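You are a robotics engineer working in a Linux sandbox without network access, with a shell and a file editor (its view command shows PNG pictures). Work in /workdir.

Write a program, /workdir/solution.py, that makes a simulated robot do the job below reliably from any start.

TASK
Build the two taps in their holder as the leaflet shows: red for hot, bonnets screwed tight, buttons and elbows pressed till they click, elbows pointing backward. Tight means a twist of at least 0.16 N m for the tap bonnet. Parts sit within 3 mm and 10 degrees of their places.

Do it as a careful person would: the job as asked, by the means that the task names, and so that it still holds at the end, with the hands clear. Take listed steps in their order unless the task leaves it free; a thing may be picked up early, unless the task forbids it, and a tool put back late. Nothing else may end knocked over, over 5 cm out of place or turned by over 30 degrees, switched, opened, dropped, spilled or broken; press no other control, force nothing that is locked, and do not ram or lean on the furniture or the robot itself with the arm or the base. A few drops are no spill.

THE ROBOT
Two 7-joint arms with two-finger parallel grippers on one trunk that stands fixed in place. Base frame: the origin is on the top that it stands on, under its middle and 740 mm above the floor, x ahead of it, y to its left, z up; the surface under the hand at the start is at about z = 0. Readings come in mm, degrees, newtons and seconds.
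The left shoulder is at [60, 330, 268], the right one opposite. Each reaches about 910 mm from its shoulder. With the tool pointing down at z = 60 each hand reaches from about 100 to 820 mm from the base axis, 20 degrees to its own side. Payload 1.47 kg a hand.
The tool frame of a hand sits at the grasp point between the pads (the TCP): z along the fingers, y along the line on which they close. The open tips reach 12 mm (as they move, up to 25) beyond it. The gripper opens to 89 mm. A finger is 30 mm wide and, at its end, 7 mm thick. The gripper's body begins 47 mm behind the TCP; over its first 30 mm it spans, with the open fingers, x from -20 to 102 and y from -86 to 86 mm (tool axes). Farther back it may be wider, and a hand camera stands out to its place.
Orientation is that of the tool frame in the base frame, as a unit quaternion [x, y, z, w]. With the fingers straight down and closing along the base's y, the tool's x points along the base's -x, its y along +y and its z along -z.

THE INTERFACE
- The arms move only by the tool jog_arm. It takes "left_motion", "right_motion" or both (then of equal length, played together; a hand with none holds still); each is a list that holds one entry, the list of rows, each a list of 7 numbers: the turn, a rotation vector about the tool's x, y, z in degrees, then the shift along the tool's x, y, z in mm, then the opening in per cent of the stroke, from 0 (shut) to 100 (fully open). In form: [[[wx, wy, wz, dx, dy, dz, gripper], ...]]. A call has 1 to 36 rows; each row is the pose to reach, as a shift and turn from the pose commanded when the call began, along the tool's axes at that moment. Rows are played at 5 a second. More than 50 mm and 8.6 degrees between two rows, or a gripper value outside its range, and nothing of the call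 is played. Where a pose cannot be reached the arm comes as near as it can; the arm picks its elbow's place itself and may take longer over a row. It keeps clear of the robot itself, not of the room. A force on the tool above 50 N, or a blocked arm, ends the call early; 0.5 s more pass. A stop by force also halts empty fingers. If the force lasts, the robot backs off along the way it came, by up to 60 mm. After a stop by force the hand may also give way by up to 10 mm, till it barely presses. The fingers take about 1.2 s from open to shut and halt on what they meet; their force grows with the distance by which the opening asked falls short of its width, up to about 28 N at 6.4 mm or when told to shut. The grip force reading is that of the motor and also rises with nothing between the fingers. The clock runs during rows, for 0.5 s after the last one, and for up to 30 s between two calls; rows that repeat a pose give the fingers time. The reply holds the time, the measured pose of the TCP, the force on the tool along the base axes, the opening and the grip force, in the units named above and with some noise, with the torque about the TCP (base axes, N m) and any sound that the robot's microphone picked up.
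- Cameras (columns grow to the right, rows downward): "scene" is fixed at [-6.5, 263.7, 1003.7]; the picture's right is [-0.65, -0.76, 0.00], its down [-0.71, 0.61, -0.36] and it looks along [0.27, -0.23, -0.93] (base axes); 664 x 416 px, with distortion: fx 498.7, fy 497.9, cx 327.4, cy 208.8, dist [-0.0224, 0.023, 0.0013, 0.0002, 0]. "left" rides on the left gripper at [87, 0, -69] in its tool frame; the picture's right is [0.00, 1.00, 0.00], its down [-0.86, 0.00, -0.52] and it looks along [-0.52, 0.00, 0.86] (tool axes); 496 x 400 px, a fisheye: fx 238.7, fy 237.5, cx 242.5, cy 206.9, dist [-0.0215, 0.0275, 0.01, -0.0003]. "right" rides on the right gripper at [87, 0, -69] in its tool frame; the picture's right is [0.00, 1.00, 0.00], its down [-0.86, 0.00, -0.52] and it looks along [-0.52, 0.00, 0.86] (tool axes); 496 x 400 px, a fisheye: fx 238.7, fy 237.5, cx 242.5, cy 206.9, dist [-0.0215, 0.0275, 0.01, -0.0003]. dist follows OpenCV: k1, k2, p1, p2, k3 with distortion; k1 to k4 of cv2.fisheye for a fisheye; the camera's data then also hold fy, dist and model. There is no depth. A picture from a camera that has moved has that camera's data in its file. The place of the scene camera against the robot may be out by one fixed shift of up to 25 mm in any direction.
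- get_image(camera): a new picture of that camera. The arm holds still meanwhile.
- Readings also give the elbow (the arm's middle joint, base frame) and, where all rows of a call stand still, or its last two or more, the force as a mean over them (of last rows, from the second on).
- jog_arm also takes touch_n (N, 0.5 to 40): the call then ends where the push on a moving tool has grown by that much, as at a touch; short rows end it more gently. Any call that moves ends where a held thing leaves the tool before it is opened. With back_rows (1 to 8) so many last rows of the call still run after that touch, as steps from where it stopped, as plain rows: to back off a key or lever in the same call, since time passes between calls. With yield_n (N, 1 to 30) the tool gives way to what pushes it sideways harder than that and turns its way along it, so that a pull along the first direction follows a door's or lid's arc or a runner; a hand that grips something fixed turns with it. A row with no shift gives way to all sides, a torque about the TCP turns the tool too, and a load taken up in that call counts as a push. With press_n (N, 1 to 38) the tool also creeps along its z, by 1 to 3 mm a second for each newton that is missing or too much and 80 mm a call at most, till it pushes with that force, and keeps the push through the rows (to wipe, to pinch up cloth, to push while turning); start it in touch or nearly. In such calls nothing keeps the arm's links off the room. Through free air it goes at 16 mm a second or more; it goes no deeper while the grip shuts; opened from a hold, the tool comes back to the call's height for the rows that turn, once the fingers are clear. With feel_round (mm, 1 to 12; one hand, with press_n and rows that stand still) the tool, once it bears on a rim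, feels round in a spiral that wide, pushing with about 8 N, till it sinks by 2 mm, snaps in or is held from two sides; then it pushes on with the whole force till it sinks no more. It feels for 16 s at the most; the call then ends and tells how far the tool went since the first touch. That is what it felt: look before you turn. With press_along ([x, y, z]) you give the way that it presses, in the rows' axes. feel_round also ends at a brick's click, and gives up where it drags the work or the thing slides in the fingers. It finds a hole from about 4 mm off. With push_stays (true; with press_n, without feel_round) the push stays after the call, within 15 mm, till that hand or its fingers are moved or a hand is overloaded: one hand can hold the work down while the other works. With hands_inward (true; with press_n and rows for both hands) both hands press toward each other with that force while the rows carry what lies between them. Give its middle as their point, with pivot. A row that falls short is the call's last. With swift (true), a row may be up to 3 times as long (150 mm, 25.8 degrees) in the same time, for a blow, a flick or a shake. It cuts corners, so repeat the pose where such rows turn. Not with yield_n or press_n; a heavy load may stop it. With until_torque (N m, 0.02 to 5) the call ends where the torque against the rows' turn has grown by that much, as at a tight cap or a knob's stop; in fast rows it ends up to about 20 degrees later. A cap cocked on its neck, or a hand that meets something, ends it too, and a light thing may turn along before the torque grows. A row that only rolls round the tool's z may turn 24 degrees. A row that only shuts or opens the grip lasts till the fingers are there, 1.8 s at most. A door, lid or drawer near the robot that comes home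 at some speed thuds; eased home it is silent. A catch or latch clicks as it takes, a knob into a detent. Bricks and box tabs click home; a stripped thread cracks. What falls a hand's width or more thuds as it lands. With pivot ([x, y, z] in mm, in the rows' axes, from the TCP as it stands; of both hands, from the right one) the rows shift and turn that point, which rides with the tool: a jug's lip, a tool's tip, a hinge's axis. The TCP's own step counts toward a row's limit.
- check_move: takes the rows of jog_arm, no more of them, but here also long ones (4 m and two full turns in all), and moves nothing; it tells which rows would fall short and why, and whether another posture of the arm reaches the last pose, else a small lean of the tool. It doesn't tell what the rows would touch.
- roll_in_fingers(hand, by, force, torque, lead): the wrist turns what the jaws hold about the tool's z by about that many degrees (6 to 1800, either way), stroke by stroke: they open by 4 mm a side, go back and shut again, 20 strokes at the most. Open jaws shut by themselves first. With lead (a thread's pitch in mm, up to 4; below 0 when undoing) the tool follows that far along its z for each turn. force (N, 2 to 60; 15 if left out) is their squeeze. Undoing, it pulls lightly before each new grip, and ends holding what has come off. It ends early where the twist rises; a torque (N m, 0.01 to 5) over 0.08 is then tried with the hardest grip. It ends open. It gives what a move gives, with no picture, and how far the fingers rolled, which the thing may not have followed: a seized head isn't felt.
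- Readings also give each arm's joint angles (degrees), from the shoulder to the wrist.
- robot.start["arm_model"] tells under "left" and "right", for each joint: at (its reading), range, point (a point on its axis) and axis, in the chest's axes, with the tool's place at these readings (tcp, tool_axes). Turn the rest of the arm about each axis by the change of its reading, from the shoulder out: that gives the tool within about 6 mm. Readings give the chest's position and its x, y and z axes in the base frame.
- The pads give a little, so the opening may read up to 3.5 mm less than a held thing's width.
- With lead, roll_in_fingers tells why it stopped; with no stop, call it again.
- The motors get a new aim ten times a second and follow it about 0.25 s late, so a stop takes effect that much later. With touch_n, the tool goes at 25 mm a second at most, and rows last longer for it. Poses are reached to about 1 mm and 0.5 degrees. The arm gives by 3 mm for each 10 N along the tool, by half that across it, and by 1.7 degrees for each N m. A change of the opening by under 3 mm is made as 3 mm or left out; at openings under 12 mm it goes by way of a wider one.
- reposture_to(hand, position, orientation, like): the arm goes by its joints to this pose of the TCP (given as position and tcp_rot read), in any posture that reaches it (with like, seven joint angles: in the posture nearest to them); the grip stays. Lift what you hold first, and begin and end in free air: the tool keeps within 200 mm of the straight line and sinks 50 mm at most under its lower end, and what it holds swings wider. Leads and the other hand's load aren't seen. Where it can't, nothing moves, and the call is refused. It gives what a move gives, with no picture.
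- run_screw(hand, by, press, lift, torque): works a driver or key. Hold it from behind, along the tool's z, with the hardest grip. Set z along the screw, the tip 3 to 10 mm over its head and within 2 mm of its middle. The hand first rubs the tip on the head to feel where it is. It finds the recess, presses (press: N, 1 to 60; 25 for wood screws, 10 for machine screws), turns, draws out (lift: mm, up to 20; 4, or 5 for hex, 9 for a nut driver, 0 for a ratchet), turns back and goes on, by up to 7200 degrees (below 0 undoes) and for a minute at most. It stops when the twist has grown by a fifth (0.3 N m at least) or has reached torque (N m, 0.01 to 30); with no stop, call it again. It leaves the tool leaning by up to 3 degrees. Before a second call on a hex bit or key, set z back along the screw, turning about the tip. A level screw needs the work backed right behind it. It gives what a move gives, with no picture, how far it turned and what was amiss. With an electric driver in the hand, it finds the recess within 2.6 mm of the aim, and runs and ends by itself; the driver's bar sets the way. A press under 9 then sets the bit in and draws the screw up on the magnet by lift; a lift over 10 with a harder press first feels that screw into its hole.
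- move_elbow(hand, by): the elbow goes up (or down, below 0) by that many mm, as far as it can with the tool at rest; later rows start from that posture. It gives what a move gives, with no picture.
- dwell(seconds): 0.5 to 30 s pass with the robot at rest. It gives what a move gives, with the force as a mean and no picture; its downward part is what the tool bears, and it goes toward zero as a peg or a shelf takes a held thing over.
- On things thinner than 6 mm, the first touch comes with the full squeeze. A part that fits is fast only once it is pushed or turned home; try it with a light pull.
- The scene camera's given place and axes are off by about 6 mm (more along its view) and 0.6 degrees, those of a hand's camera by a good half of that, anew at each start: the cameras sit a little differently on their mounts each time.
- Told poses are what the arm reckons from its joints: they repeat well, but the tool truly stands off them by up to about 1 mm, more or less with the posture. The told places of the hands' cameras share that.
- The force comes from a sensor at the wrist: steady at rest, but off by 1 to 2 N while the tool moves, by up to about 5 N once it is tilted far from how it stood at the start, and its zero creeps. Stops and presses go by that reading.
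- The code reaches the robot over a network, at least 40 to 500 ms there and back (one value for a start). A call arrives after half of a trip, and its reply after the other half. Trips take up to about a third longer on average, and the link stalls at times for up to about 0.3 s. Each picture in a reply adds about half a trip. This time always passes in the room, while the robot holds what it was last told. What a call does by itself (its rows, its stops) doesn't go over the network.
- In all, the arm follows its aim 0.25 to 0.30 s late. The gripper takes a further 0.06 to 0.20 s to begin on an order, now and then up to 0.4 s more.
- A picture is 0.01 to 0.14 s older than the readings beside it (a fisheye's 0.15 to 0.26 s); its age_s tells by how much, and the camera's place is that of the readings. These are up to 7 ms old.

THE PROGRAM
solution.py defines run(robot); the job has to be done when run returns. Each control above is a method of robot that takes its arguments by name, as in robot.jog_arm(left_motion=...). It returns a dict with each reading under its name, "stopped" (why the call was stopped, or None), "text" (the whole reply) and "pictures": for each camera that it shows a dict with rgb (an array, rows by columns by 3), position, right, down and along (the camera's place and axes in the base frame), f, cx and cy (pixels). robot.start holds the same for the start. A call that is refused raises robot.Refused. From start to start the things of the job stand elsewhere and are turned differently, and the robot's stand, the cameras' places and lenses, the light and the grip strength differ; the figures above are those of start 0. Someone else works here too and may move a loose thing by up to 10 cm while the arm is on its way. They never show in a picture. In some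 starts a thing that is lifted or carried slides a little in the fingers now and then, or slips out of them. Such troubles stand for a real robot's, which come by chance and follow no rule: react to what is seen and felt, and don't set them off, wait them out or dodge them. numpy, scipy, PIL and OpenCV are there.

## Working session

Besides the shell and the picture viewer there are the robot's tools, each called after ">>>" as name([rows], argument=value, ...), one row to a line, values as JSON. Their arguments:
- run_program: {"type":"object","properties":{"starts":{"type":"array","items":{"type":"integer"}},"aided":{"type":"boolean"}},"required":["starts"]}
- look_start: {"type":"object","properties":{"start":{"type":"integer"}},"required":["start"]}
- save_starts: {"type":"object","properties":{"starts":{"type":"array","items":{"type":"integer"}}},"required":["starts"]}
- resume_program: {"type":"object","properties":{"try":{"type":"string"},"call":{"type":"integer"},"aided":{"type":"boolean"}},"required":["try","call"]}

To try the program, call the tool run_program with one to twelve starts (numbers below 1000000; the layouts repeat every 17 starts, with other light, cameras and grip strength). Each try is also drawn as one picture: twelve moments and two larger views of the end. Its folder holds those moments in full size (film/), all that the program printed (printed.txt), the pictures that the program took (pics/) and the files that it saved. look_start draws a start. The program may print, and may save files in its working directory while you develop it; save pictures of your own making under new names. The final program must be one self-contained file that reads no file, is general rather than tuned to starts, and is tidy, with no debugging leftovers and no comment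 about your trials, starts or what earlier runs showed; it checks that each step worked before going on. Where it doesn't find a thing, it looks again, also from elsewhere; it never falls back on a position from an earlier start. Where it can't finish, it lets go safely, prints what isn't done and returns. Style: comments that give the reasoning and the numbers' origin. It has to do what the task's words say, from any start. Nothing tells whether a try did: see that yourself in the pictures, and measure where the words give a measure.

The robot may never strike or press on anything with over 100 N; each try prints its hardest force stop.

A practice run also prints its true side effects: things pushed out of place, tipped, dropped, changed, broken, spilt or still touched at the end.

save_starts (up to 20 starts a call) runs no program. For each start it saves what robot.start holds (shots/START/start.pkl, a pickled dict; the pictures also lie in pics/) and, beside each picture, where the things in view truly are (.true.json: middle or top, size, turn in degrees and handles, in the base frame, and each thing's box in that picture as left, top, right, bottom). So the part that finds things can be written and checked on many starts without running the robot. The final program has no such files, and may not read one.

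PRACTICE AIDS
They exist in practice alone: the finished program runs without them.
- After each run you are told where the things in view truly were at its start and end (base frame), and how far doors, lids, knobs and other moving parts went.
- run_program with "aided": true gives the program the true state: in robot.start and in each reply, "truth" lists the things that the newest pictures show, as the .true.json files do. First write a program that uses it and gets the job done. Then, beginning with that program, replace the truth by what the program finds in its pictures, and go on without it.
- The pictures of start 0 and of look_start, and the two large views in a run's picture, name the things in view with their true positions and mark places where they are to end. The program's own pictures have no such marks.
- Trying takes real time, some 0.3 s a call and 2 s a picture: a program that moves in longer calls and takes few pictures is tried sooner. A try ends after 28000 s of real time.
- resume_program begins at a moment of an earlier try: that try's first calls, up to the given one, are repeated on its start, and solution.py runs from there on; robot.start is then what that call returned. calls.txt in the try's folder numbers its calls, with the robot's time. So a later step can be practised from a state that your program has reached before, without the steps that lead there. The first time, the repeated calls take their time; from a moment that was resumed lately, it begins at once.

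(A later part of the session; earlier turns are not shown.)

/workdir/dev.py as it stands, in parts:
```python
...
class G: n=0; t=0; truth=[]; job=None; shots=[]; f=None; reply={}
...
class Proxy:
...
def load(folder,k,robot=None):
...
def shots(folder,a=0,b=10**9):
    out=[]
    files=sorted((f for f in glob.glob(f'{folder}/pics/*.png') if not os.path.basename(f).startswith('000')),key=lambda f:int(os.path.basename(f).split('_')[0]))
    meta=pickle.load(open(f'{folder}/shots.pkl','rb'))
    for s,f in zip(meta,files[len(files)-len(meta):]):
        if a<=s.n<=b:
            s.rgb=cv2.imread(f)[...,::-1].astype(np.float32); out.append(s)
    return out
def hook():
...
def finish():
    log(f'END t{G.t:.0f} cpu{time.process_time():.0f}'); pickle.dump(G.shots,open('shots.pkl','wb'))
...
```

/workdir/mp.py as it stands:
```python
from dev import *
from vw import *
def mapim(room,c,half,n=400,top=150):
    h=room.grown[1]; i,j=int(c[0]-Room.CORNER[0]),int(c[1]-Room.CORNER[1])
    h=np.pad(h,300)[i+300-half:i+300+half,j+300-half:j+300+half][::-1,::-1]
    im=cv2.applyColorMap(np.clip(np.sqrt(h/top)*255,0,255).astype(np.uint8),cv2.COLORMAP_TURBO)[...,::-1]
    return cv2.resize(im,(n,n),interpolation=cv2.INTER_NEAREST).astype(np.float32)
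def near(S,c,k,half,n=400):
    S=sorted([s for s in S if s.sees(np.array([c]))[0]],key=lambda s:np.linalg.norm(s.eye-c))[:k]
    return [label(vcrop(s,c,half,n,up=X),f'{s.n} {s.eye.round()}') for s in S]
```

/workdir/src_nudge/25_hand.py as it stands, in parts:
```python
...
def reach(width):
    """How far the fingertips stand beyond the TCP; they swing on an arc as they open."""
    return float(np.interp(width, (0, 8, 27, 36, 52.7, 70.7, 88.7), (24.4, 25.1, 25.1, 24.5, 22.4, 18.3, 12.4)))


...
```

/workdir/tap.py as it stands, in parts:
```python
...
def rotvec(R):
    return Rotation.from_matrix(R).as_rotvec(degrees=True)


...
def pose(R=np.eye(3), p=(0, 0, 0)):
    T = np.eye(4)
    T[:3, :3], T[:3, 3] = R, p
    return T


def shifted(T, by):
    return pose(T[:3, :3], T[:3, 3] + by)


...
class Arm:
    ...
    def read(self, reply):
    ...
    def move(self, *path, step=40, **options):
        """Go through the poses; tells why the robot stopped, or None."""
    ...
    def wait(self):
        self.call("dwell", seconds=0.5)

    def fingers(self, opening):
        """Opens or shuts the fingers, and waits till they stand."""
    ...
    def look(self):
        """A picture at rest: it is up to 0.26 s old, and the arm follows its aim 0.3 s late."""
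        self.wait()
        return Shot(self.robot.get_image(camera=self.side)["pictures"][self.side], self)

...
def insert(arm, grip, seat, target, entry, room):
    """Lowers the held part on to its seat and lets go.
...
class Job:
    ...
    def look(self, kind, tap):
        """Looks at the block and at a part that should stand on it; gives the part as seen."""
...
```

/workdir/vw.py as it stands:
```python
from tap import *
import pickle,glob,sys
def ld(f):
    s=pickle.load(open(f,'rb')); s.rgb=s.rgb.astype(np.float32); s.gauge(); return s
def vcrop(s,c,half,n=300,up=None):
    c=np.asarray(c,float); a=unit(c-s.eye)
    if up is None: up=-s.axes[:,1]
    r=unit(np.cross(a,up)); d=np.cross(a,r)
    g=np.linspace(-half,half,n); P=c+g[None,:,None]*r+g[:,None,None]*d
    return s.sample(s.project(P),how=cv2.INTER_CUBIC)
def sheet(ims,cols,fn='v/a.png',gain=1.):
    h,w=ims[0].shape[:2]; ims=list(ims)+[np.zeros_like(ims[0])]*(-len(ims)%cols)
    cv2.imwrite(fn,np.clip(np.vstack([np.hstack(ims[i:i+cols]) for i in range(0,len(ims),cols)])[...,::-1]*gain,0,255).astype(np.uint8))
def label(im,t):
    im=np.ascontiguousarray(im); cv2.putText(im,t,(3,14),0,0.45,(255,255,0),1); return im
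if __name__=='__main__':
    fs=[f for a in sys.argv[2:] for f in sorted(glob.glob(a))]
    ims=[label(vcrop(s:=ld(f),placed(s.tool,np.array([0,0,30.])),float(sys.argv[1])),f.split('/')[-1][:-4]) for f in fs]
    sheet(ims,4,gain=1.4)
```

```bash
cd /workdir; sed -n '552,612p' runs/049_start409/calls.txt | cut -c1-210; grep -v ELBOW runs/049_start409/log.txt | sed -n '/==== 6 /,/==== 7 /p' | cut -c1-165; grep ELBOW runs/049_start409/log.txt | head -30 | cut -c1-120
```

```text
552 875.4 s jog_arm
553 876.8 s reposture_to
554 878.1 s reposture_to
555 879.8 s jog_arm
556 881.1 s dwell
557 881.5 s get_image
558 883.2 s reposture_to
559 884.6 s reposture_to
560 885.9 s dwell
561 886.3 s get_image
562 888.8 s reposture_to
563 891.0 s reposture_to
564 892.3 s dwell
565 892.7 s get_image
566 894.8 s reposture_to
567 898.8 s reposture_to
568 900.1 s dwell
569 900.5 s get_image
570 902.5 s reposture_to
571 903.8 s dwell
572 904.1 s get_image
573 905.6 s reposture_to
574 907.0 s dwell
575 907.3 s get_image
576 909.9 s reposture_to
577 911.3 s dwell
578 911.6 s get_image
579 914.0 s reposture_to
580 915.7 s jog_arm
581 917.0 s dwell
582 917.4 s get_image
583 920.0 s jog_arm
584 922.5 s jog_arm
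585 924.2 s jog_arm
586 925.8 s reposture_to
587 927.1 s dwell
588 927.5 s get_image
589 930.0 s reposture_to
590 931.3 s dwell
591 931.6 s get_image
592 933.4 s reposture_to
593 934.8 s reposture_to
594 936.1 s dwell
595 936.5 s get_image
596 939.5 s reposture_to
597 940.8 s dwell
598 941.1 s get_image
599 943.8 s reposture_to
600 945.4 s jog_arm
601 946.8 s dwell
602 947.1 s get_image
603 949.8 s jog_arm
604 951.4 s jog_arm
605 952.8 s dwell
606 954.1 s dwell
607 955.4 s dwell
608 958.0 s jog_arm
609 959.3 s dwell
610 961.0 s jog_arm
611 965.0 s reposture_to
612 966.7 s jog_arm
 516 ==== 6 spring blue t816 cpu87
 531  inspect left spring [423.6 112.1   6.5] score 0.41 moved [ 0.3 -1.7  0. ] 
 539  picked left lean 0 w 4.7 width 12.4 grip at [ 0.1  0.  22. ]
 546  in hand False w 12.4 lean 0 
 548  let go at [ -0.1 -42.   62.6] F [ 0.3 -0.1 -0.6] w 12.4
 565  look spring block [ 0.1  0.4 10.2] [-0.2  0.2 -0.2] part [ -0.4 -41.4  55. ] rot [ 0.   0.  -0.2] score 1.00  stem [ -0.4 -41.6  95.6]
 565 ==== 7 washer red t892 cpu91
 650    ELBOW reposture_to right [257.1, -120.9, 348.0] [ 47.  64.  -1.  24.  -1.  92. -84.]
 651    ELBOW reposture_to right [209.0, -76.0, 308.9] [ 59.  72.   2.  27.  -2.  81. -84.]
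 654    ELBOW reposture_to right [212.2, -100.1, 380.1] [  56.   58.    2.   50.   -2.   72. -106.]
 661    ELBOW reposture_to right [184.2, -91.1, 395.0] [  62.   55.    1.   59.   -1.   66. -120.]
 712    ELBOW reposture_to right [210.2, -95.0, 372.9] [ 57.  59.   4.  32.  -2.  89. -77.]
 713    ELBOW reposture_to right [209.9, -85.9, 350.0] [ 58.  64.   4.  41.  -3.  75. -76.]
 716    ELBOW reposture_to right [217.1, -85.2, 331.1] [  57.   68.    2.   33.   -2.   80. -118.]
1237    ELBOW reposture_to left [226.9, 113.0, 385.2] [  52.   57.    0.   53.   -0.   70. -103.]
1238    ELBOW jog_arm left [227.0, 113.0, 384.0] [  52.   57.    0.   54.   -0.   70. -103.]
1241    ELBOW jog_arm left [227.1, 113.9, 385.9] [  52.   56.    0.   54.   -0.   70. -102.]
1246    ELBOW reposture_to left [240.2, 103.0, 335.2] [  52.   67.   -1.   38.   11.   92. -150.]
1247    ELBOW jog_arm left [240.0, 103.0, 336.0] [  52.   67.   -1.   38.   11.   92. -149.]
1248    ELBOW jog_arm left [241.1, 101.9, 333.1] [  52.   67.   -1.   38.   11.   92. -150.]
1251    ELBOW jog_arm left [235.9, 103.9, 347.8] [  52.   64.   -0.   48.   11.   85. -150.]
1252    ELBOW jog_arm left [235.9, 104.1, 348.9] [  52.   64.   -1.   48.   11.   85. -150.]
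1254    ELBOW jog_arm left [235.0, 107.0, 357.9] [  52.   62.    0.   45.   11.   90. -149.]
1282    ELBOW reposture_to left [212.9, 101.9, 382.0] [  55.   57.    5.   69.   31.  104. -146.]
1283    ELBOW jog_arm left [212.9, 101.9, 383.1] [  55.   57.    5.   69.   31.  103. -146.]
1284    ELBOW jog_arm left [215.1, 98.0, 372.0] [  55.   59.    5.   68.   30.  102. -147.]
1287    ELBOW jog_arm left [204.1, 97.1, 384.9] [  58.   57.    4.   76.   32.   97. -149.]
1288    ELBOW jog_arm left [204.1, 97.1, 384.9] [  58.   57.    4.   76.   32.   97. -149.]
1468    ELBOW jog_arm left [215.0, 111.0, 398.0] [ 55.  54.  -4.  64.   7. 107. -18.]
1471    ELBOW jog_arm left [224.0, 116.9, 395.9] [ 52.  54.   1.  63.  -5. 112.  -5.]
1474    ELBOW jog_arm left [225.9, 115.9, 390.9] [ 52.  55.   1.  64.  -5. 111.  -5.]
1475    ELBOW jog_arm left [226.8, 114.0, 385.8] [ 52.  56.   1.  64.  -5. 110.  -5.]
1476    ELBOW jog_arm left [226.8, 114.0, 385.8] [ 52.  56.   1.  64.  -5. 110.  -5.]
1478    ELBOW jog_arm left [232.1, 104.2, 356.9] [ 52.  62.   1.  50.  -5. 118.  -5.]
1479    ELBOW jog_arm left [231.0, 105.1, 362.1] [ 52.  61.   1.  48.  -5. 120.  -6.]
```

```bash
cd /workdir; cat src/30_arm.py
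```

```text
# ---------------------------------------------------------------- the arms

# Balls that stand for the right arm stretched upright (the left is its mirror image): link, middle
# from the foot, radius. They were matched to the arms' outlines in pictures, and
# round the foot to the distances at which the robot stops its hands.
BODY = np.array([
    (0, 0, 0, 5, 58), (0, 0, 0, 55, 72), (0, 0, 0, 105, 60), (1, 0, 0, 160, 57), (1, 0, 0, 215, 52),
    (1, 0, 0, 268, 57), (1, 0, 45, 268, 54), (2, 0, 95, 268, 40), (2, 0, 95, 330, 45), (2, 0, 50, 390, 48),
    (2, 0, 0, 420, 48), (3, 10, 0, 500, 48), (3, 52, 0, 561, 50), (4, 52, -90, 561, 48), (4, 20, -85, 620, 42),
    (4, -15, -40, 665, 44), (4, -25, 0, 700, 44), (5, -25, 0, 770, 42), (5, -25, -55, 840, 36), (5, -25, -65, 904, 38),
    (6, -25, 0, 904, 42), (6, -101, 0, 870, 42), (6, -101, 0, 925, 44), (6, -101, 0, 980, 42)], float)

# The same for the hand, in the tool frame: the fingers' tips, the fingers, their links, the body, the camera and the box opposite.
HAND_BALLS = np.array([(x, side * y, z, radius) for side in (1, -1) for x, y, z, radius in (
    (8, 15, 17, 13), (-8, 15, 17, 13), (0, 18, -8, 20), (0, 36, -42, 30), (0, 22, -90, 38))] + [(92, 0, -78, 26), (-42, 0, -95, 23)], float)
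STROKE = 88.8       # the fingers' widest opening
CRUISE = 140.0      # an empty hand stays above jars and boxes even where the map has missed them
CRAMPED = -0.55     # the least merit of a posture that is still worth a try: the robot may stop short of it
STANDOFF = 30.0     # the open fingers come and go along their own direction for this far


def standing_off(T):
    return T @ pose(p=-STANDOFF * Z)


def in_the_clear(T, room, points):
    """The lowest pose over T in which the points that ride with the tool have as much room as they can get."""
    rises = np.arange(0, 161, 5.0)
    cloud = placed(T, points) + rises[:, None, None] * Z
    worth = np.minimum(room.elbowroom(cloud, 8), 14) + np.minimum(cloud[..., 2].min(1) - room.loose_top, 0) - rises / 30
    return shifted(T, rises[worth.argmax()] * Z)


class Arm:
    """One arm: its kinematics, and the robot's calls in terms of poses in the base frame."""

    def __init__(self, robot, side, clicks):
        self.robot, self.side = robot, side
        self.clicks = clicks   # what was heard of catches: True where one took, False where one came undone
        self.sign = 1 if side == "left" else -1
        model = robot.start["arm_model"][side]
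        chest = pose(np.array(robot.start["chest axes"]).T, robot.start["chest position"])
        self.limits = np.array(model["range"])
        self.points = placed(chest, np.array(model["point"]))
        self.axes = unit(np.array(model["axis"]) @ chest[:3, :3].T)
        # The model is told for the posture at the start; it is kept for the arm stretched upright.
        links, points, axes = self.chain(-np.array([model["at"]]))
        self.points, self.axes = points[0], axes[0]
        tool = pose(Rotation.from_matrix(np.array(model["tool_axes"]).T).as_matrix(), model["tcp"])
        self.tool = links[0, -1] @ chest @ tool
        self.foot = self.points[0] * (1, 1, 0)
        # Out of the other arm's way, an arm rests high up on its own side.
        self.rest = self.station(45, 300, 330, 90)
        self.rest_q = self.inverse(self.rest[None])[0][0]
        self.resting = (np.r_[self.body(self.rest_q[None])[0], placed(self.rest, HAND_BALLS[:, :3])][None],
                        np.r_[BODY[:, 4], HAND_BALLS[:, 3]])
        self.other, self.parked = None, True
        self.barred = []   # poses that have not worked out
        # The camera's mount and colour cast, and the holder's pose as this arm reckons it.
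        self.mount, self.cast, self.holder = np.zeros(7), None, None
        self.opening = STROKE
        self.read(robot.start)
        self.aim = self.pose

    # -- kinematics, for many postures at once

    def chain(self, q):
        """How each link has moved from the upright posture, and a point and the axis of each joint."""
        links = np.tile(np.eye(4), (len(q), 8, 1, 1))
        points, axes = np.zeros((2, len(q), 7, 3))
        for j, (point, axis) in enumerate(zip(self.points, self.axes)):
            R, t = links[:, j, :3, :3], links[:, j, :3, 3]
            points[:, j], axes[:, j] = R @ point + t, R @ axis
            R = R @ turn(axis, q[:, j, None])
            links[:, j + 1, :3, :3], links[:, j + 1, :3, 3] = R, points[:, j] - R @ point
        return links, points, axes

    def forward(self, q):
        links, points, axes = self.chain(q)
        return links[:, -1] @ self.tool, points, axes

    def body(self, q):
        """The middles of the balls that stand for the arm."""
        links = self.chain(q)[0][:, BODY[:, 0].astype(int)]
        return (links[..., :3, :3] @ (self.foot + BODY[:, 1:4] * (1, -self.sign, 1))[..., None])[..., 0] + links[..., :3, 3]

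    def rough(self, targets, swivel):
        """A first guess at the postures with the elbow up for tool poses."""
        wrist = targets[:, :3, 3] - 200 * targets[:, :3, 2] - self.foot
        far = np.hypot(wrist[:, 0], wrist[:, 1])
        q = np.zeros((len(targets), 7))
        q[:, 0] = -self.sign * heading(wrist) - swivel
        q[:, 1] = np.interp(far, (150, 400, 700), (-60, -5, 55))
        q[:, 2] = swivel
        q[:, 3] = np.interp(far, (150, 400, 700), (168, 135, 45))
        q[:, 5] = 180 - q[:, 1] - q[:, 3]
        left = rotvec(np.swapaxes(self.forward(q)[0][:, :3, :3], 1, 2) @ targets[:, :3, :3])
        q[:, 6] = left[:, 2] * (self.axes[6] @ self.tool[:3, 2])
        return q

    def inverse(self, targets, swivel=0.0, near=None):
        """Postures for tool poses, with the third joint at swivel or as in the postures near, and which of them exist."""
        q = self.rough(targets, swivel) if near is None else near.copy()
        free = [0, 1, 3, 4, 5, 6]
        for _ in range(30):
            T, points, axes = self.forward(q)
            # 200 mm, about the hand's length, weighs a turn against a shift.
            miss = np.c_[targets[:, :3, 3] - T[:, :3, 3],
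                         200 * np.radians(rotvec(targets[:, :3, :3] @ np.swapaxes(T[:, :3, :3], 1, 2)))]
            if np.abs(miss).max() < 0.1:
                break
            J = np.concatenate([np.cross(axes, T[:, None, :3, 3] - points), 200 * axes], 2)[:, free]
            step = np.degrees(np.linalg.solve(J @ np.swapaxes(J, 1, 2) + 100 * np.eye(6), J @ miss[..., None]))[..., 0]
            q[:, free] += step * np.minimum(1, 25 / (np.abs(step).max(1, keepdims=True) + 1e-9))
        q[:, [0, 4, 6]] = wrap(q[:, [0, 4, 6]])
        return q, (self.play(q) > 3) & (np.abs(miss).max(1) < 1)

    def play(self, q):
        """How far each posture keeps from the joints' limits."""
        return np.minimum(q - self.limits[:, 0], self.limits[:, 1] - q).min(1)

    # -- calls

    def read(self, reply):
        side = self.side
        self.pose = pose(Rotation.from_quat(reply[side + "_tcp_rot"]).as_matrix(), reply[side + "_position"])
        self.q = np.array(reply[side + "_joint angles"])
        self.width = reply[side + "_grip_width"]
        self.force = np.array(reply[side + "_contact_force"])
        self.clicks += [sound == "snap" for sound in re.findall("snap|pop", str(reply.get("heard")))]
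        if reply.get("stopped"):
            self.aim = self.pose
            if "left the tool" in reply["stopped"]:
                raise Trouble("it slipped out of the fingers")
        return reply

    def call(self, control, **arguments):
        try:
            return self.read(getattr(self.robot, control)(**arguments))
        except self.robot.Refused as refusal:
            raise NoWay(f"the robot refused a move ({refusal})") from None

    def rows(self, poses):
        return [[*map(float, rotvec(T[:3, :3])), *map(float, T[:3, 3]), float(100 * self.opening / STROKE)]
                for T in np.linalg.inv(self.aim) @ np.array(poses)]

    def steps(self, path, step):
        """The path cut into rows; a row may be 50 mm and 8.6 degrees long."""
        poses = [self.aim]
        for goal in path:
            last = poses[-1]
            count = max(np.linalg.norm(goal[:3, 3] - last[:3, 3]) / step,
                        np.linalg.norm(rotvec(last[:3, :3].T @ goal[:3, :3])) / 8, 1e-6)
            count = int(np.ceil(count))
            poses += [between(last, goal, (i + 1) / count) for i in range(count)]
        return poses[1:]

    def move(self, *path, step=40, **options):
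        """Go through the poses; tells why the robot stopped, or None."""
        poses = self.steps(path, step)
        for first in range(0, len(poses), 36):
            part = poses[first:first + 36]
            reply = self.call("jog_arm", **{self.side + "_motion": [self.rows(part)]}, **options)
            # The arm gives by up to half a millimetre for each newton.
            short = np.linalg.norm(self.pose[:3, 3] - part[-1][:3, 3]) > 3 + 0.6 * np.linalg.norm(self.force)
            if reply["stopped"] or short:
                self.aim = self.pose
                return reply["stopped"] or "fell short"
            # The robot's own aim is not told. The arm scatters about it, so the readings slowly give it away.
            self.aim = between(part[-1], self.pose, 0.25 * (np.linalg.norm(self.force) < 2))
        return None

    def reposture(self, q):
        """Goes to a posture by the joints; tells whether the robot took it."""
        T = self.forward(q[None])[0][0]
        try:
            reply = self.call("reposture_to", hand=self.side, position=T[:3, 3].tolist(),
                              orientation=Rotation.from_matrix(T[:3, :3]).as_quat().tolist(), like=q.tolist())
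        except NoWay:
            return False
        if reply["stopped"]:
            raise Trouble(reply["stopped"])
        self.aim = T
        return np.abs(self.q - q).max() < 25

    def wait(self):
        self.call("dwell", seconds=0.5)

    def fingers(self, opening):
        """Opens or shuts the fingers, and waits till they stand."""
        self.opening = opening
        self.move(self.aim)
        for _ in range(4):
            before = self.width
            self.wait()
            if abs(self.width - before) < 0.5:
                break

    def look(self):
        """A picture at rest: it is up to 0.26 s old, and the arm follows its aim 0.3 s late."""
        self.wait()
        return Shot(self.robot.get_image(camera=self.side)["pictures"][self.side], self)

    # -- keeping clear

    def gap(self, poses, q, room):
        """How far the arm, in the postures q with the tool at the poses, keeps from the robot and the room."""
        balls, radii = self.body(q), BODY[:, 4]
        far = BODY[:, 0] >= 5
        mine = np.concatenate([balls[:, far], placed(poses, HAND_BALLS[:, :3])], 1), np.r_[radii[far], HAND_BALLS[:, 3]]
        near, other = BODY[:, 0] <= 2, self.other.resting
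        gaps = [(np.linalg.norm(a[:, :, None] - b[:, None], axis=3) - ra[:, None] - rb).min((1, 2))
                for (a, ra), (b, rb) in ((mine, (balls[:, near], radii[near])), (mine, other), ((balls, radii), other))]
        # The map is grown by 25 mm, which stands in for the outer half of each ball.
        around = np.array([X, -X, Y, -Y, -1.4 * Z]) * 0.7
        beyond = BODY[:, 0] >= 3
        under = balls[:, beyond, None] + (around - 0.35 * Z) * radii[beyond, None, None]
        return np.min([*gaps, room.headroom(under.reshape(len(q), -1, 3), 25)], 0)

    def postures(self, poses, room, *others):
        """The best posture for each pose, and a merit for it that is above 0 where it will do.

        The others are poses that go with these, and have to be reached with the elbow in the same place.
        """
        best, merit = np.zeros((len(poses), 7)), np.full(len(poses), -np.inf)
        for swivel in (0, 25, -25, 50, -50):
            # The plain posture with the elbow on top is kept wherever it has room.
            open_ = np.flatnonzero(merit < 0.5)
            if len(open_):
                targets = np.concatenate([group[open_] for group in (poses, *others)])
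                q, exists = self.inverse(targets, swivel)
                worth = np.minimum((self.gap(targets, q, room) - 12) / 30, (self.play(q) - 4) / 12).clip(None, 1)
                for T in self.barred:
                    # What is much like a pose that has failed is a last resort.
                    apart = np.abs((targets - T) * (50, 50, 50, 1)).max((1, 2))
                    exists &= apart > 3
                    worth = np.where(apart > 15, worth, np.minimum(worth, 0) - 0.02)
                worth = np.where(exists, worth - np.abs(worth * swivel) / 70, -np.inf).reshape(-1, len(open_)).min(0)
                better = np.flatnonzero(worth > merit[open_])
                best[open_[better]], merit[open_[better]] = q[better], worth[better]
        return best, merit

    def clearance(self, q, room, points):
        """The room, up to 14 mm, round the arm and round points that ride with the tool; their lowest; the tool's places."""
        poses = self.forward(q)[0]
        cloud = placed(poses, points)
        return np.minimum(self.gap(poses, q, room) + 4, room.elbowroom(cloud, 8)).clip(None, 14), cloud[..., 2].min(1), poses[:, :3, 3]

    def way(self, goal, room, points, cruise, attempt):
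        """Postures through which the arm can go to the goal, all joints at an even pace; None if none are found."""
        ends, heights, places = self.clearance(np.array([self.q, goal]), room, points)

        def free(q):
            # Near its ends a way may be as narrow and as low as they are.
            clear, lowest, path = self.clearance(q, room, points)
            away = np.linalg.norm((path[:, None] - places)[..., :2], axis=2)
            return ((clear >= (ends - 1 + 0.1 * away).min(1).clip(None, 14))
                    & (lowest > (np.minimum(heights, cruise) - 10 + away / 2).min(1).clip(None, cruise))), path

        def passable(a, b):
            good, path = free(np.linspace(a, b, int(np.abs(b - a)[:6].max() / 2.5 + abs(b - a)[6] / 10) + 3))
            # The robot refuses a way that strays 200 mm from the straight line or sinks by 50.
            stray = np.linalg.norm(path - np.linspace(path[0], path[-1], len(path)), axis=1).max()
            return good.all() and stray < 170 and path[:, 2].min() > path[[0, -1], 2].min() - 35

        if attempt == 0 and passable(self.q, goal):
            return [goal]
        # Stops are drawn ever farther from the direct way: shoulder back, elbow open, arm aside and swivelled.
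        share, back, wider, aside, swivel = np.random.default_rng(attempt).uniform(
            (-0.2, -0.6, -0.2, -0.7, -0.7), (1.2, 1, 1, 0.7, 0.7), (500, 5)).T
        far = np.linspace(0.25, 6, len(share)).clip(None, 1)[:, None]
        stops = self.q + share.clip(0, 1)[:, None] * (goal - self.q) + 50 * far * np.c_[
            far[:, 0] * (aside - swivel), -back, far[:, 0] * swivel, -wider, 0 * share, back + wider, 0 * share]
        # Routes grow from both ends till one stop is reached from both.
        trees = [[self.q]], [[goal]]
        for stop in stops[(self.play(stops) > 8) & free(stops)[0]]:
            joined = []
            for tree in trees:
                for route in tree[:1] + sorted(tree[1:], key=lambda route: np.abs(route[-1] - stop).sum())[:2]:
                    if passable(route[-1], stop):
                        joined.append(route)
                        tree.append(route + [stop])
                        break
            if len(joined) == 2:
                route = joined[0] + [stop] + joined[1][::-1]
                for k in range(len(route) - 2, 0, -1):
                    if len(route) > 3 and passable(route[k - 1], route[k + 1]):
                        del route[k]
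                return route[1:]
        return None

    def draped(self, stops, room, points):
        """The way through the stops in short steps, each let down as far as the room allows."""
        route = [self.q]
        for stop in stops:
            poses = self.forward(np.linspace(route[-1], stop, 10))[0]
            length = np.linalg.norm(np.diff(poses[:, :3, 3], axis=0), axis=1).sum()
            route += list(np.linspace(route[-1], stop, int(max(length / 12, np.abs(stop - route[-1]).max() / 5)) + 2)[1:])
        route, drops = np.array(route), np.arange(0, 201, 5.0)
        poses = self.forward(route)[0]
        clouds = placed(poses, points)
        fits = np.array([(room.headroom(clouds - drop * Z, 14) > 8) & (clouds[..., 2].min(1) - drop >= room.loose_top) for drop in drops])
        most = drops[np.maximum(np.cumprod(fits, 0).sum(0) - 1, 0)]
        most[[0, -1]] = 0
        steps = np.abs(np.arange(len(route))[:, None] - np.arange(len(route)))
        for _ in range(3):
            # The way climbs by no more than 15 mm a step.
            low = np.array([shifted(T, -drop * Z) for T, drop in zip(poses, (most + 15 * steps).min(1))])
            q, exists = self.inverse(low, near=route)
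            bad = ~exists | (np.abs(q - route).max(1) > 45) | (self.gap(low, q, room) < self.gap(poses, route, room).clip(None, 20) - 2)
            if not bad.any():
                return q
            most[bad] = 0
        return route

    def low_way(self, goal, room, points, attempt):
        """Of several ways for a load, the shortest and lowest, in short steps; None if none is found."""
        routes = []
        for draw in range(10 * attempt, 10 * attempt + 10):
            stops = self.way(goal, room, points, room.loose_top, draw)
            if stops:
                routes.append(self.draped(stops, room, points))
                if len(stops) == 1:
                    break
        return min(routes, key=lambda route: self.forward(route)[0][:, 2, 3].sum(), default=None)

    def creep(self, route):
        """Goes through postures a row each, which is slower than by the joints; tells whether the robot did so."""
        for stretch in np.array_split(route[1:], (len(route) + 4) // 6):
            stop = self.move(*self.forward(stretch)[0], step=25)
            if stop and stop != "fell short":
                raise Trouble(stop)
            # In rows the robot picks the elbow's place itself, and may stray from the plan.
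            if (stop or np.abs(self.q - stretch[-1]).max() > 8) and not self.reposture(stretch[-1]):
                return False
        return True

    def lift_gap(self, T, room, points):
        """The least gap, up to 12 mm, on the way from a pose straight up into the clear."""
        poses = np.array([between(T, in_the_clear(T, room, points), share) for share in (0.3, 0.6, 1)])
        q, exists = self.inverse(poses, near=np.tile(self.q, (3, 1)))
        return min(np.where(exists, self.gap(poses, q, room), -20).min(), 12)

    def rise(self, room, points):
        """Goes up into the clear; where the robot's own body is in the way, first back along the fingers.

        Asked for a pose that it cannot reach, the robot may swing the elbow far round.
        """
        stop = None
        for _ in range(3):
            back = standing_off(self.aim)
            free = room.headroom(placed(back, points), 1) > 0
            if stop or free and self.lift_gap(back, room, points) > self.lift_gap(self.aim, room, points) + 1:
                self.move(back, step=10, touch_n=10)
            start = in_the_clear(self.aim, room, points)
            stop = self.move(start, step=15) if start[2, 3] > self.aim[2, 3] else None
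            if stop is None:
                return
            if stop != "fell short":
                raise Trouble(stop)

    def travel(self, goal, room, opening, load=None):
        """Goes to a pose in free air, from above, and sets the fingers. load is the points of what is held, in the tool frame."""
        if not self.other.parked:
            self.other.park(room)
        self.parked = False
        q, merit = self.postures(goal[None], room)
        if merit[0] <= CRAMPED:
            raise NoWay(f"the {self.side} arm does not reach {goal[:3, 3].round()}")
        points = envelope(max(opening, self.width), load)
        self.rise(room, points)
        over = in_the_clear(goal, room, points)
        q, exists = self.inverse(over[None], q[0, 2])
        if not exists[0]:
            q, merit = self.postures(over[None], room)
        # The way is planned by the joints, for only so is it known where the elbow will be.
        for attempt in range(4):
            if attempt == 3 or merit[0] <= CRAMPED:
                self.barred.append(goal)
                raise NoWay(f"the {self.side} arm finds no way to {goal[:3, 3].round()}")
            # A load goes low and slowly: should it slip out, it neither falls far nor is flung along the bench.
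            route = self.way(q[0], room, points, CRUISE, attempt) if load is None else self.low_way(q[0], room, points, attempt)
            if route is not None and (all(map(self.reposture, route)) if load is None else self.creep(route)):
                break
        if opening != self.opening:
            self.opening = opening
            self.move(self.aim)
        if over[2, 3] > goal[2, 3]:
            stop = self.move(goal, step=15)
            if stop == "fell short":
                self.barred.append(goal)
                raise NoWay(f"the {self.side} arm fell short of {goal[:3, 3].round()}")
            if stop:
                raise Trouble(stop)

    def park(self, room):
        self.travel(self.rest, room, 0.0)
        self.parked = True

    def station(self, bearing, far, z, twist):
        """A pose round the arm's foot; bearing and twist count towards the arm's own side."""
        return pose(tool_axes(self.sign * (bearing + twist)), self.foot + turn(Z, self.sign * bearing) @ (far, 0, z))
```

```bash
cd /workdir; grep -v ELBOW runs/049_start409/log.txt | head -22 | cut -c1-165; grep -h -A1 "inspect.*washer" runs/049_start4{08,10,11,12,13}/log.txt | grep -v "^--" | cut -c1-120; cat > /tmp/t.py <<'EOF'
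import sys; sys.path.insert(0,'/workdir')
from mp import *
S=shots('runs/049_start409',566,822)
ims=[]
for s in S:
    if s.n in(578,582,588,598,602,615,629,637,684,730,759,787):
        ims.append(label(vcrop(s,np.array([358,255,13.]),60,330,up=X)*1.5,f'{s.n} {s.eye.round()}'))
        print(s.n,s.tool[:3,3],rotvec(s.tool[:3,:3]),s.width,s.cast)
print([s.n for s in S])
sheet(ims,4)
EOF
python /tmp/t.py
```

```text
  94 cal right 9 [ 0.8 -2.7  5.1  0.1 -0.  -0.3  0.1] [299.8  30.4  -0.8]
 141 cal left 9 [-0.6  1.  -6.5  0.2 -0.3 -0.1  0.2] [298.5  30.6   0.8]
 166 found ['blocw', 'bonnw', 'bonnw', 'buttb', 'buttr', 'elbob', 'elbor', 'plunb', 'plunr', 'sealo', 'sealo', 'washb', 'washb'] [0.62, 0.63]
 166 ==== 0 block white t238 cpu62
 184  inspect left block [ 251.4 -198.8   34.5] score 0.66 moved [-0.5 -0.3  0.6] 
 192  picked left lean 0 w 5.0 width 8.1 grip at [ 0.5  0.  19.3]
 203  in hand False w 8.1 lean 0 
 205    * jog_arm stopped in row 7 (left hand): the force on the tool changed by as much  [-0.5, -0.1, -1.0]
 208    * jog_arm stopped in row 6 (left hand): the force on the tool changed by as much  [-1.1, -0.2, -0.6]
 211  let go at [-0.4  0.1 10.2] F [-0.4 -0.1  0. ] w 8.1
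 226  look block block [0.1 0.3 9.7] [ 0.1 -0.1 -0.1] part [0.1 0.3 9.7] rot [ 0.1 -0.1 -0.1] score 0.69  stem 
 226 ==== 1 seal red t368 cpu67
 241  inspect left seal [491.6 381.9   6. ] score 0.59 moved [-1.   0.3 -0.5] 
 249  picked left lean 0 w 3.5 width 16.7 grip at [-6.9  0.  24.2]
 262  in hand False w 16.7 lean 0 
 264  let go at [ 0.2 42.  61.6] F [-0.3  0.4 -0.3] w 16.7
 279  look seal block [-0.2  0.4  9.8] [ 0.1  0.2 -0.1] part [ 0.1 42.2 38. ] rot [ 0.   0.  -0.1] score 0.98  stem 
 279 ==== 2 seal blue t446 cpu71
 297  inspect left seal [301.6 410.9   6. ] score 0.55 moved [ 0.9 -0.3 -0.2] 
 305  picked left lean -30 w 2.7 width 16.7 grip at [14.3  0.  24.5]
 318  in hand False w 16.7 lean -30 
 320  let go at [ -0.2 -42.   62.2] F [ 0.2 -0.6  1.5] w 16.7
 609  inspect right washer [274.1 284.7  15.5] score 0.80 moved [ 0.6 -0.1 -0.1] 
 616  picked right lean 0 w 4.8 width 17.2 grip at [ 0.2  0.  23.9]
 654  inspect right washer [274.2 224.4  15.5] score 0.81 moved [ 0.4 -0.1 -0.4] 
 661  picked right lean 0 w 4.6 width 17.6 grip at [-0.   0.  24.5]
 542  inspect left washer [375.1 284.7  15.5] score 0.80 moved [0.6 0.6 0.1] 
 549  picked left lean 0 w 4.8 width 17.7 grip at [ 0.1  0.  24.1]
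 588  inspect left washer [375.2 225.2  15.5] score 0.81 moved [ 0.4  0.2 -0.2] 
 595  picked left lean 0 w 4.8 width 17.7 grip at [-0.2  0.  24.2]
 575  inspect left washer [376.5 225.8  15.5] score 0.81 moved [-0.1 -0.3  0.1] 
 582  picked left lean 0 w 4.8 width 17.5 grip at [ 0.1  0.  23.7]
 620  inspect left washer [376.2 285.3  15.5] score 0.80 moved [ 0.2  0.4 -0. ] 
 627  picked left lean 0 w 4.8 width 17.5 grip at [ 0.2  0.  24. ]
 637  inspect right washer [315.9 263.9  15.5] score 0.79 moved [1.1 0.3 0. ] 
 644  picked right lean 0 w 4.8 width 17.6 grip at [-0.2  0.  24.1]
 683  inspect right washer [310.8 323.8  15.5] score 0.78 moved [-0.1  0.   0.2] 
 684    ELBOW reposture_to right [161.2, -71.1, 375.0] [  69.   59.    1.   54.   -0.   68. -118.]
 577  inspect left washer [375.7 286.5  15.5] score 0.81 moved [-0.2 -0.5  0.4] 
 584  picked left lean 0 w 5.0 width 17.6 grip at [ 0.3  0.  23.8]
 623  inspect left washer [374.8 225.7  15.5] score 0.82 moved [0.7 0.3 0.3] 
 630  picked left lean 0 w 5.0 width 17.6 grip at [-0.2  0.  23.5]
578 [343.4 225.1  89.3] [179.9   0.    0. ] 0.0 [1. 1. 1.]
582 [358.3 224.1  69.9] [179.6 -10.6   0. ] 32.1 [1. 1. 1.]
588 [270.3 224.3  95. ] [179.8   0.2  -0.2] 0.0 [1. 1. 1.]
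598 [343.9 284.1  89.4] [179.9   0.4  -0.2] 0.0 [1. 1. 1.]
602 [358.  284.3  70.1] [179.9  -0.5  -0.2] 32.1 [1. 1. 1.]
629 [357.5 235.5  69.9] [ 133.3 -120.8    0.2] 32.1 [1. 1. 1.]
[569, 572, 575, 578, 582, 588, 591, 595, 598, 602, 614, 617, 621, 625, 629, 636, 639, 643, 647, 653, 656, 659, 663, 669, 672, 676, 680, 685, 698, 701, 705, 709, 715, 718, 722, 726, 733, 743, 747, 751, 755, 760, 772, 775, 779, 783, 788, 801, 805, 809, 813, 817]
```

View /workdir/v/a.png

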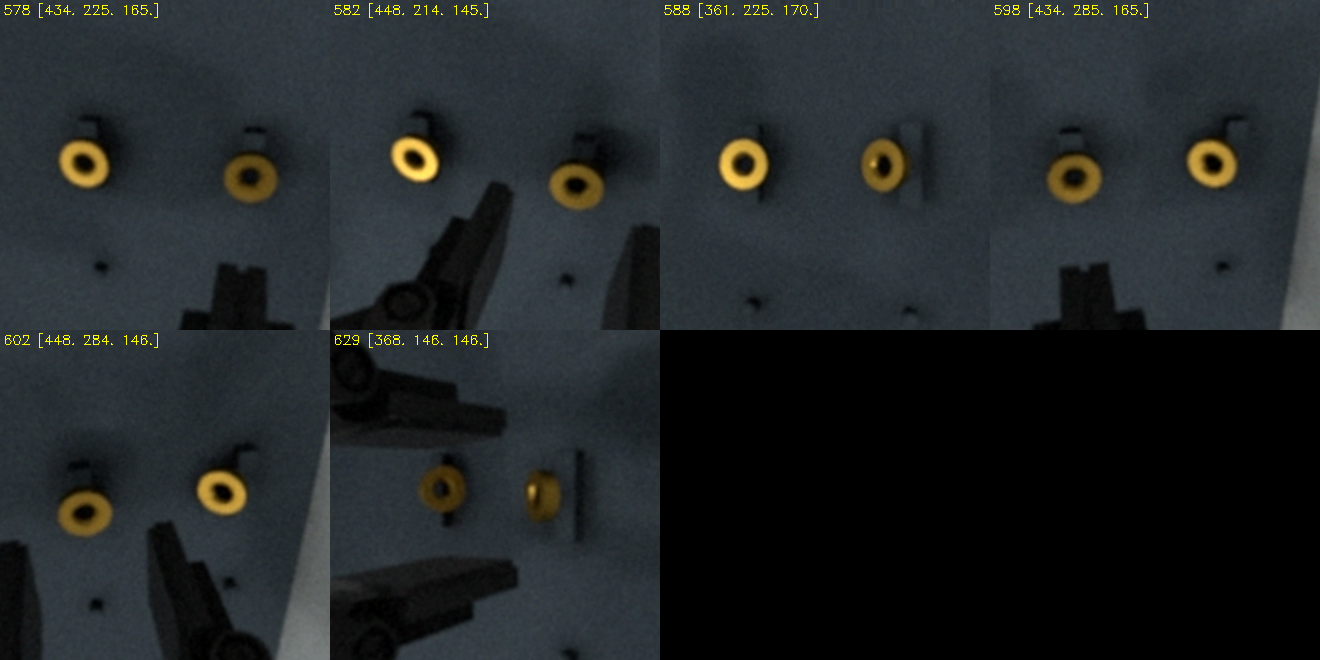

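```bash
cd /workdir; sed -n 1,45p src/25_hand.py; cat > solution.py <<'EOF'
import sys
sys.path.insert(0,'/workdir')
from dev import *
def run(robot):
    hook(); robot=Proxy(robot); G.n,job=load('/workdir/runs/049_start409',7,robot)
    for a in job.arms: a.read(dict(robot.start,stopped=None)); a.aim=a.pose; a.opening=32.0
    A=job.arms[0]; off=A.aim
    print('reach',reach(0),reach(18),reach(32))
    A.move(off@pose(p=30*Z),step=4,touch_n=5); print(A.pose[:3,3],A.force); A.look()
    try:
        for w in(26,22,18,0): A.fingers(w); print(w,A.width,A.force,A.pose[:3,3]); A.look()
    except Trouble as e: print(e,A.width)
    A.fingers(32); A.move(off,step=10); A.look(); A.fingers(0)
    for d in((0,-35,0),(40,30,0)):
        T=shifted(off,np.array(d,float)); A.move(T); A.move(shifted(T,-30*Z),step=10); A.wait(); f=A.force
        for k in range(16):
            A.move(shifted(A.aim,-1*Z)); A.wait()
            if (A.force-f)[2]>1: print('touch',A.pose[:3,3],A.force-f,'tip',A.pose[2,3]-reach(0))
            if (A.force-f)[2]>5: break
        A.move(T,step=10)
    finish()
EOF
```

```text
# ---------------------------------------------------------------- the hand and the room

PAD = 15.0   # half the width of a finger


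def box(low, high, step):
    """Points on the faces of a box."""
    axes = [np.linspace(a, b, int(np.ceil(abs(b - a) / step)) + 1) for a, b in zip(low, high)]
    points = np.stack(np.meshgrid(*axes), -1).reshape(-1, 3)
    return points[(np.isclose(points, low) | np.isclose(points, high)).any(1)]


def tube(radius, low, high, step, middle=(0, 0)):
    """Points on the wall and the ends of an upright cylinder."""
    angle = np.linspace(0, 2 * np.pi, int(2 * np.pi * radius / step) + 6, endpoint=False)
    circle = np.c_[np.cos(angle), np.sin(angle), np.zeros(len(angle))]
    rings = [(radius, z) for z in np.linspace(low, high, int((high - low) / step) + 2)]
    rings += [(r, z) for r in np.arange(0, radius, step) for z in (low, high)]
    return np.concatenate([circle * r + (*middle, z) for r, z in rings])


def reach(width):
    """How far the fingertips stand beyond the TCP; they swing on an arc as they open."""
    return float(np.interp(width, (0, 8, 27, 36, 52.7, 70.7, 88.7), (24.4, 25.1, 25.1, 24.5, 22.4, 18.3, 12.4)))


def finger_boxes(width):
    gap, tip = width / 2, reach(width)
    boxes = np.array([((-PAD, gap, tip - 40), (PAD, gap + 7, tip)), ((-12, gap + 7, tip - 40), (12, gap + 14, tip - 7))])
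    return np.r_[boxes, boxes * (1, -1, 1)]


def finger_points(*widths):
    """Points on the ends and the narrow sides of the fingers; only those can be the lowest."""
    clouds = []
    for corners in np.concatenate([finger_boxes(width) for width in widths]):
        cloud = box(*corners, 3.5)
        clouds.append(cloud[(cloud[:, 2] == corners[1, 2]) | (np.abs(cloud[:, 0]) == corners[1, 0])])
    return np.concatenate(clouds)


def link_boxes(width):
    """The links that carry the fingers, and the gripper's body."""
```

>>> resume_program(try="049_start409", call=582)

```text
start 409: the program ran to its end; ended at 1025 s after 86 calls; force stops 0; side effects: none; picture: runs/050_start409/film.png
truly, at the start (base frame, mm): tap block middle [242.0, -196.0, 28.0], turned 63.0 degrees; valve seal middle [491.0, 382.0, 6.0], turned 63.0 degrees; red plunger middle [556.0, 248.0, 23.0], turned 177.0 degrees; spring middle [424.0, 110.0, 7.0], turned 156.0 degrees; brass washer middle [358.0, 284.0, 16.0], turned -90.0 degrees; valve seal middle [302.0, 411.0, 6.0], turned -68.0 degrees; blue plunger middle [439.0, 211.0, 29.0], turned -27.0 degrees; spring middle [404.0, 38.0, 7.0], turned -146.0 degrees; brass washer middle [358.0, 224.0, 16.0], turned -90.0 degrees; tap bonnet middle [220.0, -63.0, 12.0], turned -132.0 degrees; red push button middle [433.0, -64.0, 7.0], turned 37.0 degrees; red hose elbow middle [419.0, -207.0, 8.0], turned -111.0 degrees; tap bonnet middle [351.0, -253.0, 12.0], turned 124.0 degrees; blue push button middle [447.0, 379.0, 11.0], turned 120.0 degrees; blue hose elbow middle [211.0, -305.0, 8.0], turned 41.0 degrees; tap leaflet middle [591.0, -9.0, 133.0], turned -90.0 degrees
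truly, at the end (base frame, mm): tap block middle [320.0, 30.0, 38.0], turned -90.0 degrees; red plunger middle [298.0, 73.0, 73.0], turned 129.0 degrees; spring middle [298.0, -12.0, 62.0], turned 119.0 degrees; brass washer middle [358.0, 284.0, 16.0], turned -90.0 degrees; blue plunger middle [297.0, -12.0, 73.0], turned -68.0 degrees; spring middle [299.0, 73.0, 62.0], turned -153.0 degrees; brass washer middle [358.0, 224.0, 16.0], turned -90.0 degrees; tap bonnet middle [220.0, -63.0, 12.0], turned -132.0 degrees; red push button middle [433.0, -64.0, 7.0], turned 37.0 degrees; red hose elbow middle [419.0, -207.0, 8.0], turned -111.0 degrees; tap bonnet middle [351.0, -253.0, 12.0], turned 124.0 degrees; blue push button middle [446.0, 379.0, 11.0], turned 121.0 degrees; blue hose elbow middle [211.0, -305.0, 8.0], turned 41.0 degrees; parts board middle [331.0, 284.0, 7.0], turned -90.0 degrees; filter housing middle [363.0, 492.0, 58.0], turned -90.0 degrees; box of gloves middle [633.0, 315.0, 28.0], turned -89.0 degrees
reach 24.4 25.1 24.766666666666666
[358.5 224.2  39.4] [ 0.2  0.3 -0.7]
26 25.9 [ 0.2  0.4 -0.6] [358.3 224.2  40.1]
22 21.9 [ 0.2  0.4 -0.5] [358.3 224.2  40. ]
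18 18.1 [ 0.3  0.5 -0.8] [358.3 224.2  40. ]
0 17.6 [ 0.2  0.5 -0.5] [358.3 224.2  40. ]
touch [358.9 189.   29.7] [0.2 0.4 1.3] tip 5.300000000000001
touch [358.9 189.   29.7] [-0.4  0.6  3.6] tip 5.300000000000001
touch [358.9 189.   29.7] [-1.7  1.4  6.3] tip 5.300000000000001
touch [399.  253.9  29.8] [-0.4  0.1  2.3] tip 5.400000000000002
touch [399.  253.9  29.8] [-0.6  0.2  2.3] tip 5.400000000000002
touch [399.  253.9  29.8] [-0.5 -0.4  4.5] tip 5.400000000000002
touch [399.  253.9  29.8] [-1.3 -0.3  7.2] tip 5.400000000000002
```

>>> save_starts(starts=[5000,5001,5002,5003,5004,5005,5006,5007,5008,5009,5010,5011,5012,5013,5014,5015,5016,5017,5018,5019])

```text
shots/5000: start.pkl, pics/000_scene.true.json, pics/000_right.true.json, pics/000_left.true.json
shots/5001: start.pkl, pics/000_scene.true.json, pics/000_right.true.json, pics/000_left.true.json
shots/5002: start.pkl, pics/000_scene.true.json, pics/000_right.true.json, pics/000_left.true.json
shots/5003: start.pkl, pics/000_scene.true.json, pics/000_right.true.json, pics/000_left.true.json
shots/5004: start.pkl, pics/000_scene.true.json, pics/000_right.true.json, pics/000_left.true.json
shots/5005: start.pkl, pics/000_scene.true.json, pics/000_right.true.json, pics/000_left.true.json
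shots/5006: start.pkl, pics/000_scene.true.json, pics/000_right.true.json, pics/000_left.true.json
shots/5007: start.pkl, pics/000_scene.true.json, pics/000_right.true.json, pics/000_left.true.json
shots/5008: start.pkl, pics/000_scene.true.json, pics/000_right.true.json, pics/000_left.true.json
shots/5009: start.pkl, pics/000_scene.true.json, pics/000_right.true.json, pics/000_left.true.json
shots/5010: start.pkl, pics/000_scene.true.json, pics/000_right.true.json, pics/000_left.true.json
shots/5011: start.pkl, pics/000_scene.true.json, pics/000_right.true.json, pics/000_left.true.json
shots/5012: start.pkl, pics/000_scene.true.json, pics/000_right.true.json, pics/000_left.true.json
shots/5013: start.pkl, pics/000_scene.true.json, pics/000_right.true.json, pics/000_left.true.json
shots/5014: start.pkl, pics/000_scene.true.json, pics/000_right.true.json, pics/000_left.true.json
shots/5015: start.pkl, pics/000_scene.true.json, pics/000_right.true.json, pics/000_left.true.json
shots/5016: start.pkl, pics/000_scene.true.json, pics/000_right.true.json, pics/000_left.true.json
shots/5017: start.pkl, pics/000_scene.true.json, pics/000_right.true.json, pics/000_left.true.json
shots/5018: start.pkl, pics/000_scene.true.json, pics/000_right.true.json, pics/000_left.true.json
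shots/5019: start.pkl, pics/000_scene.true.json, pics/000_right.true.json, pics/000_left.true.json
```

```bash
cd /workdir; cp solution_039.py solution.py; python casts.py shots | head -36; sed -n 45,103p src/25_hand.py
```

```text
74
blue-red
   9r [ 1.03  1.03  0.94 82.67]
   5001r [ 1.03  1.02  0.96 74.83]
   11r [ 1.02  1.03  0.95 73.33]
   5006l [ 1.02  1.01  0.96 85.33]
   9l [ 1.01  1.04  0.95 79.67]
   5016r [  0.91   1.02   1.07 100.  ]
   13l [  0.91   1.02   1.07 101.67]
   5018l [ 0.9   1.02  1.07 78.67]
   5016l [  0.89   1.02   1.09 105.  ]
   8r [ 0.87  1.02  1.11 76.67]
green
   5003l [ 0.92  1.    1.07 67.33]
   5002l [ 0.99  1.    1.01 86.  ]
   14r [ 0.92  1.    1.07 79.  ]
   15l [ 0.97  1.    1.02 76.33]
   12r [  0.98   1.01   1.01 101.  ]
   5014l [  0.97   1.04   0.99 106.  ]
   9l [ 1.01  1.04  0.95 79.67]
   5013r [  1.01   1.04   0.95 104.67]
   5010r [ 0.95  1.04  1.01 81.67]
   16l [ 0.97  1.05  0.98 75.67]
bright
   5010l [ 0.96  1.03  1.   63.67]
   6r [ 0.98  1.03  0.99 63.67]
   5004l [ 0.99  1.01  1.   67.  ]
   5003l [ 0.92  1.    1.07 67.33]
   5r [ 0.98  1.02  1.   68.  ]
   5014l [  0.97   1.04   0.99 106.  ]
   5014r [  1.01   1.02   0.96 106.67]
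   2l [  1.01   1.03   0.96 108.33]
   16r [  0.98   1.04   0.98 109.67]
   13r [  0.93   1.02   1.05 114.67]
    """The links that carry the fingers, and the gripper's body."""
    gap, tip = width / 2, reach(width)
    links = np.array([((-15, gap, tip - 55), (15, gap + 23, tip - 39)), ((-15, gap + 20, tip - 65), (15, gap + 36, tip - 45)),
                      ((-15, 40, -75), (15, min(gap + 49, 86), tip - 52))])
    return np.r_[links, links * (1, -1, 1), [((-32, -54, -150), (32, 54, -47))]]


def hand_points(width):
    """The hand behind the fingers, with the camera, its bracket and the box opposite."""
    rest = [((32, -12, -120), (76, 12, -80)), ((72, -20, -100), (112, 20, -55)), ((-58, -18, -120), (-32, 18, -72))]
    return np.concatenate([box(*corners, 14) for corners in (*link_boxes(width), *rest)])


def envelope(width, load=None):
    """All that rides with the tool while the fingers are no wider open than width."""
    points = np.r_[box((-PAD, -width / 2 - 14, 0), (PAD, width / 2 + 14, 25), 12), hand_points(width)]
    return points if load is None else np.r_[points, load]


class Room:
    """How high things stand on the bench, by the square millimetre, and the same grown sideways.

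    loose_top is the height that clears any loose part, wherever someone may have moved it.
    """

    CORNER, SIZE = (-250, -1000), (1100, 2000)
    MARGINS = (1, 2, 3, 5, 8, 14, 25)

    def __init__(self, clouds, loose_top):
        self.loose_top = loose_top
        points, heights = np.concatenate(clouds), np.zeros(self.SIZE, np.float32)
        np.maximum.at(heights.reshape(-1), self.cells(points), points[:, 2].astype(np.float32))
        self.grown = {}
        for margin in range(1, self.MARGINS[-1] + 1):
            # Squares and crosses in turn grow a point into an octagon.
            shape = cv2.MORPH_RECT if margin % 2 else cv2.MORPH_CROSS
            heights = cv2.dilate(heights, cv2.getStructuringElement(shape, (3, 3)))
            if margin in self.MARGINS:
                self.grown[margin] = heights

    def cells(self, points):
        i, j = ((points[..., k] + (0.5 - self.CORNER[k])).astype(np.int32).clip(0, self.SIZE[k] - 1) for k in (0, 1))
        return i * self.SIZE[1] + j

    def headroom(self, points, margin):
        """For each set of points, the least height above what stands within the margin of them."""
        return (points[..., 2] - self.grown[margin].take(self.cells(points))).min(-1)

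    def headrooms(self, points):
        """The same for all margins, along the last axis."""
        cells = self.cells(points)
        return np.stack([(points[..., 2] - heights.take(cells)).min(-1) for heights in self.grown.values()], -1)

    def widest(self, headrooms, above):
        """The widest margin that leaves that much headroom."""
        return ((headrooms > above) * self.MARGINS).max(-1)

    def elbowroom(self, points, above):
        return self.widest(self.headrooms(points), above)
```

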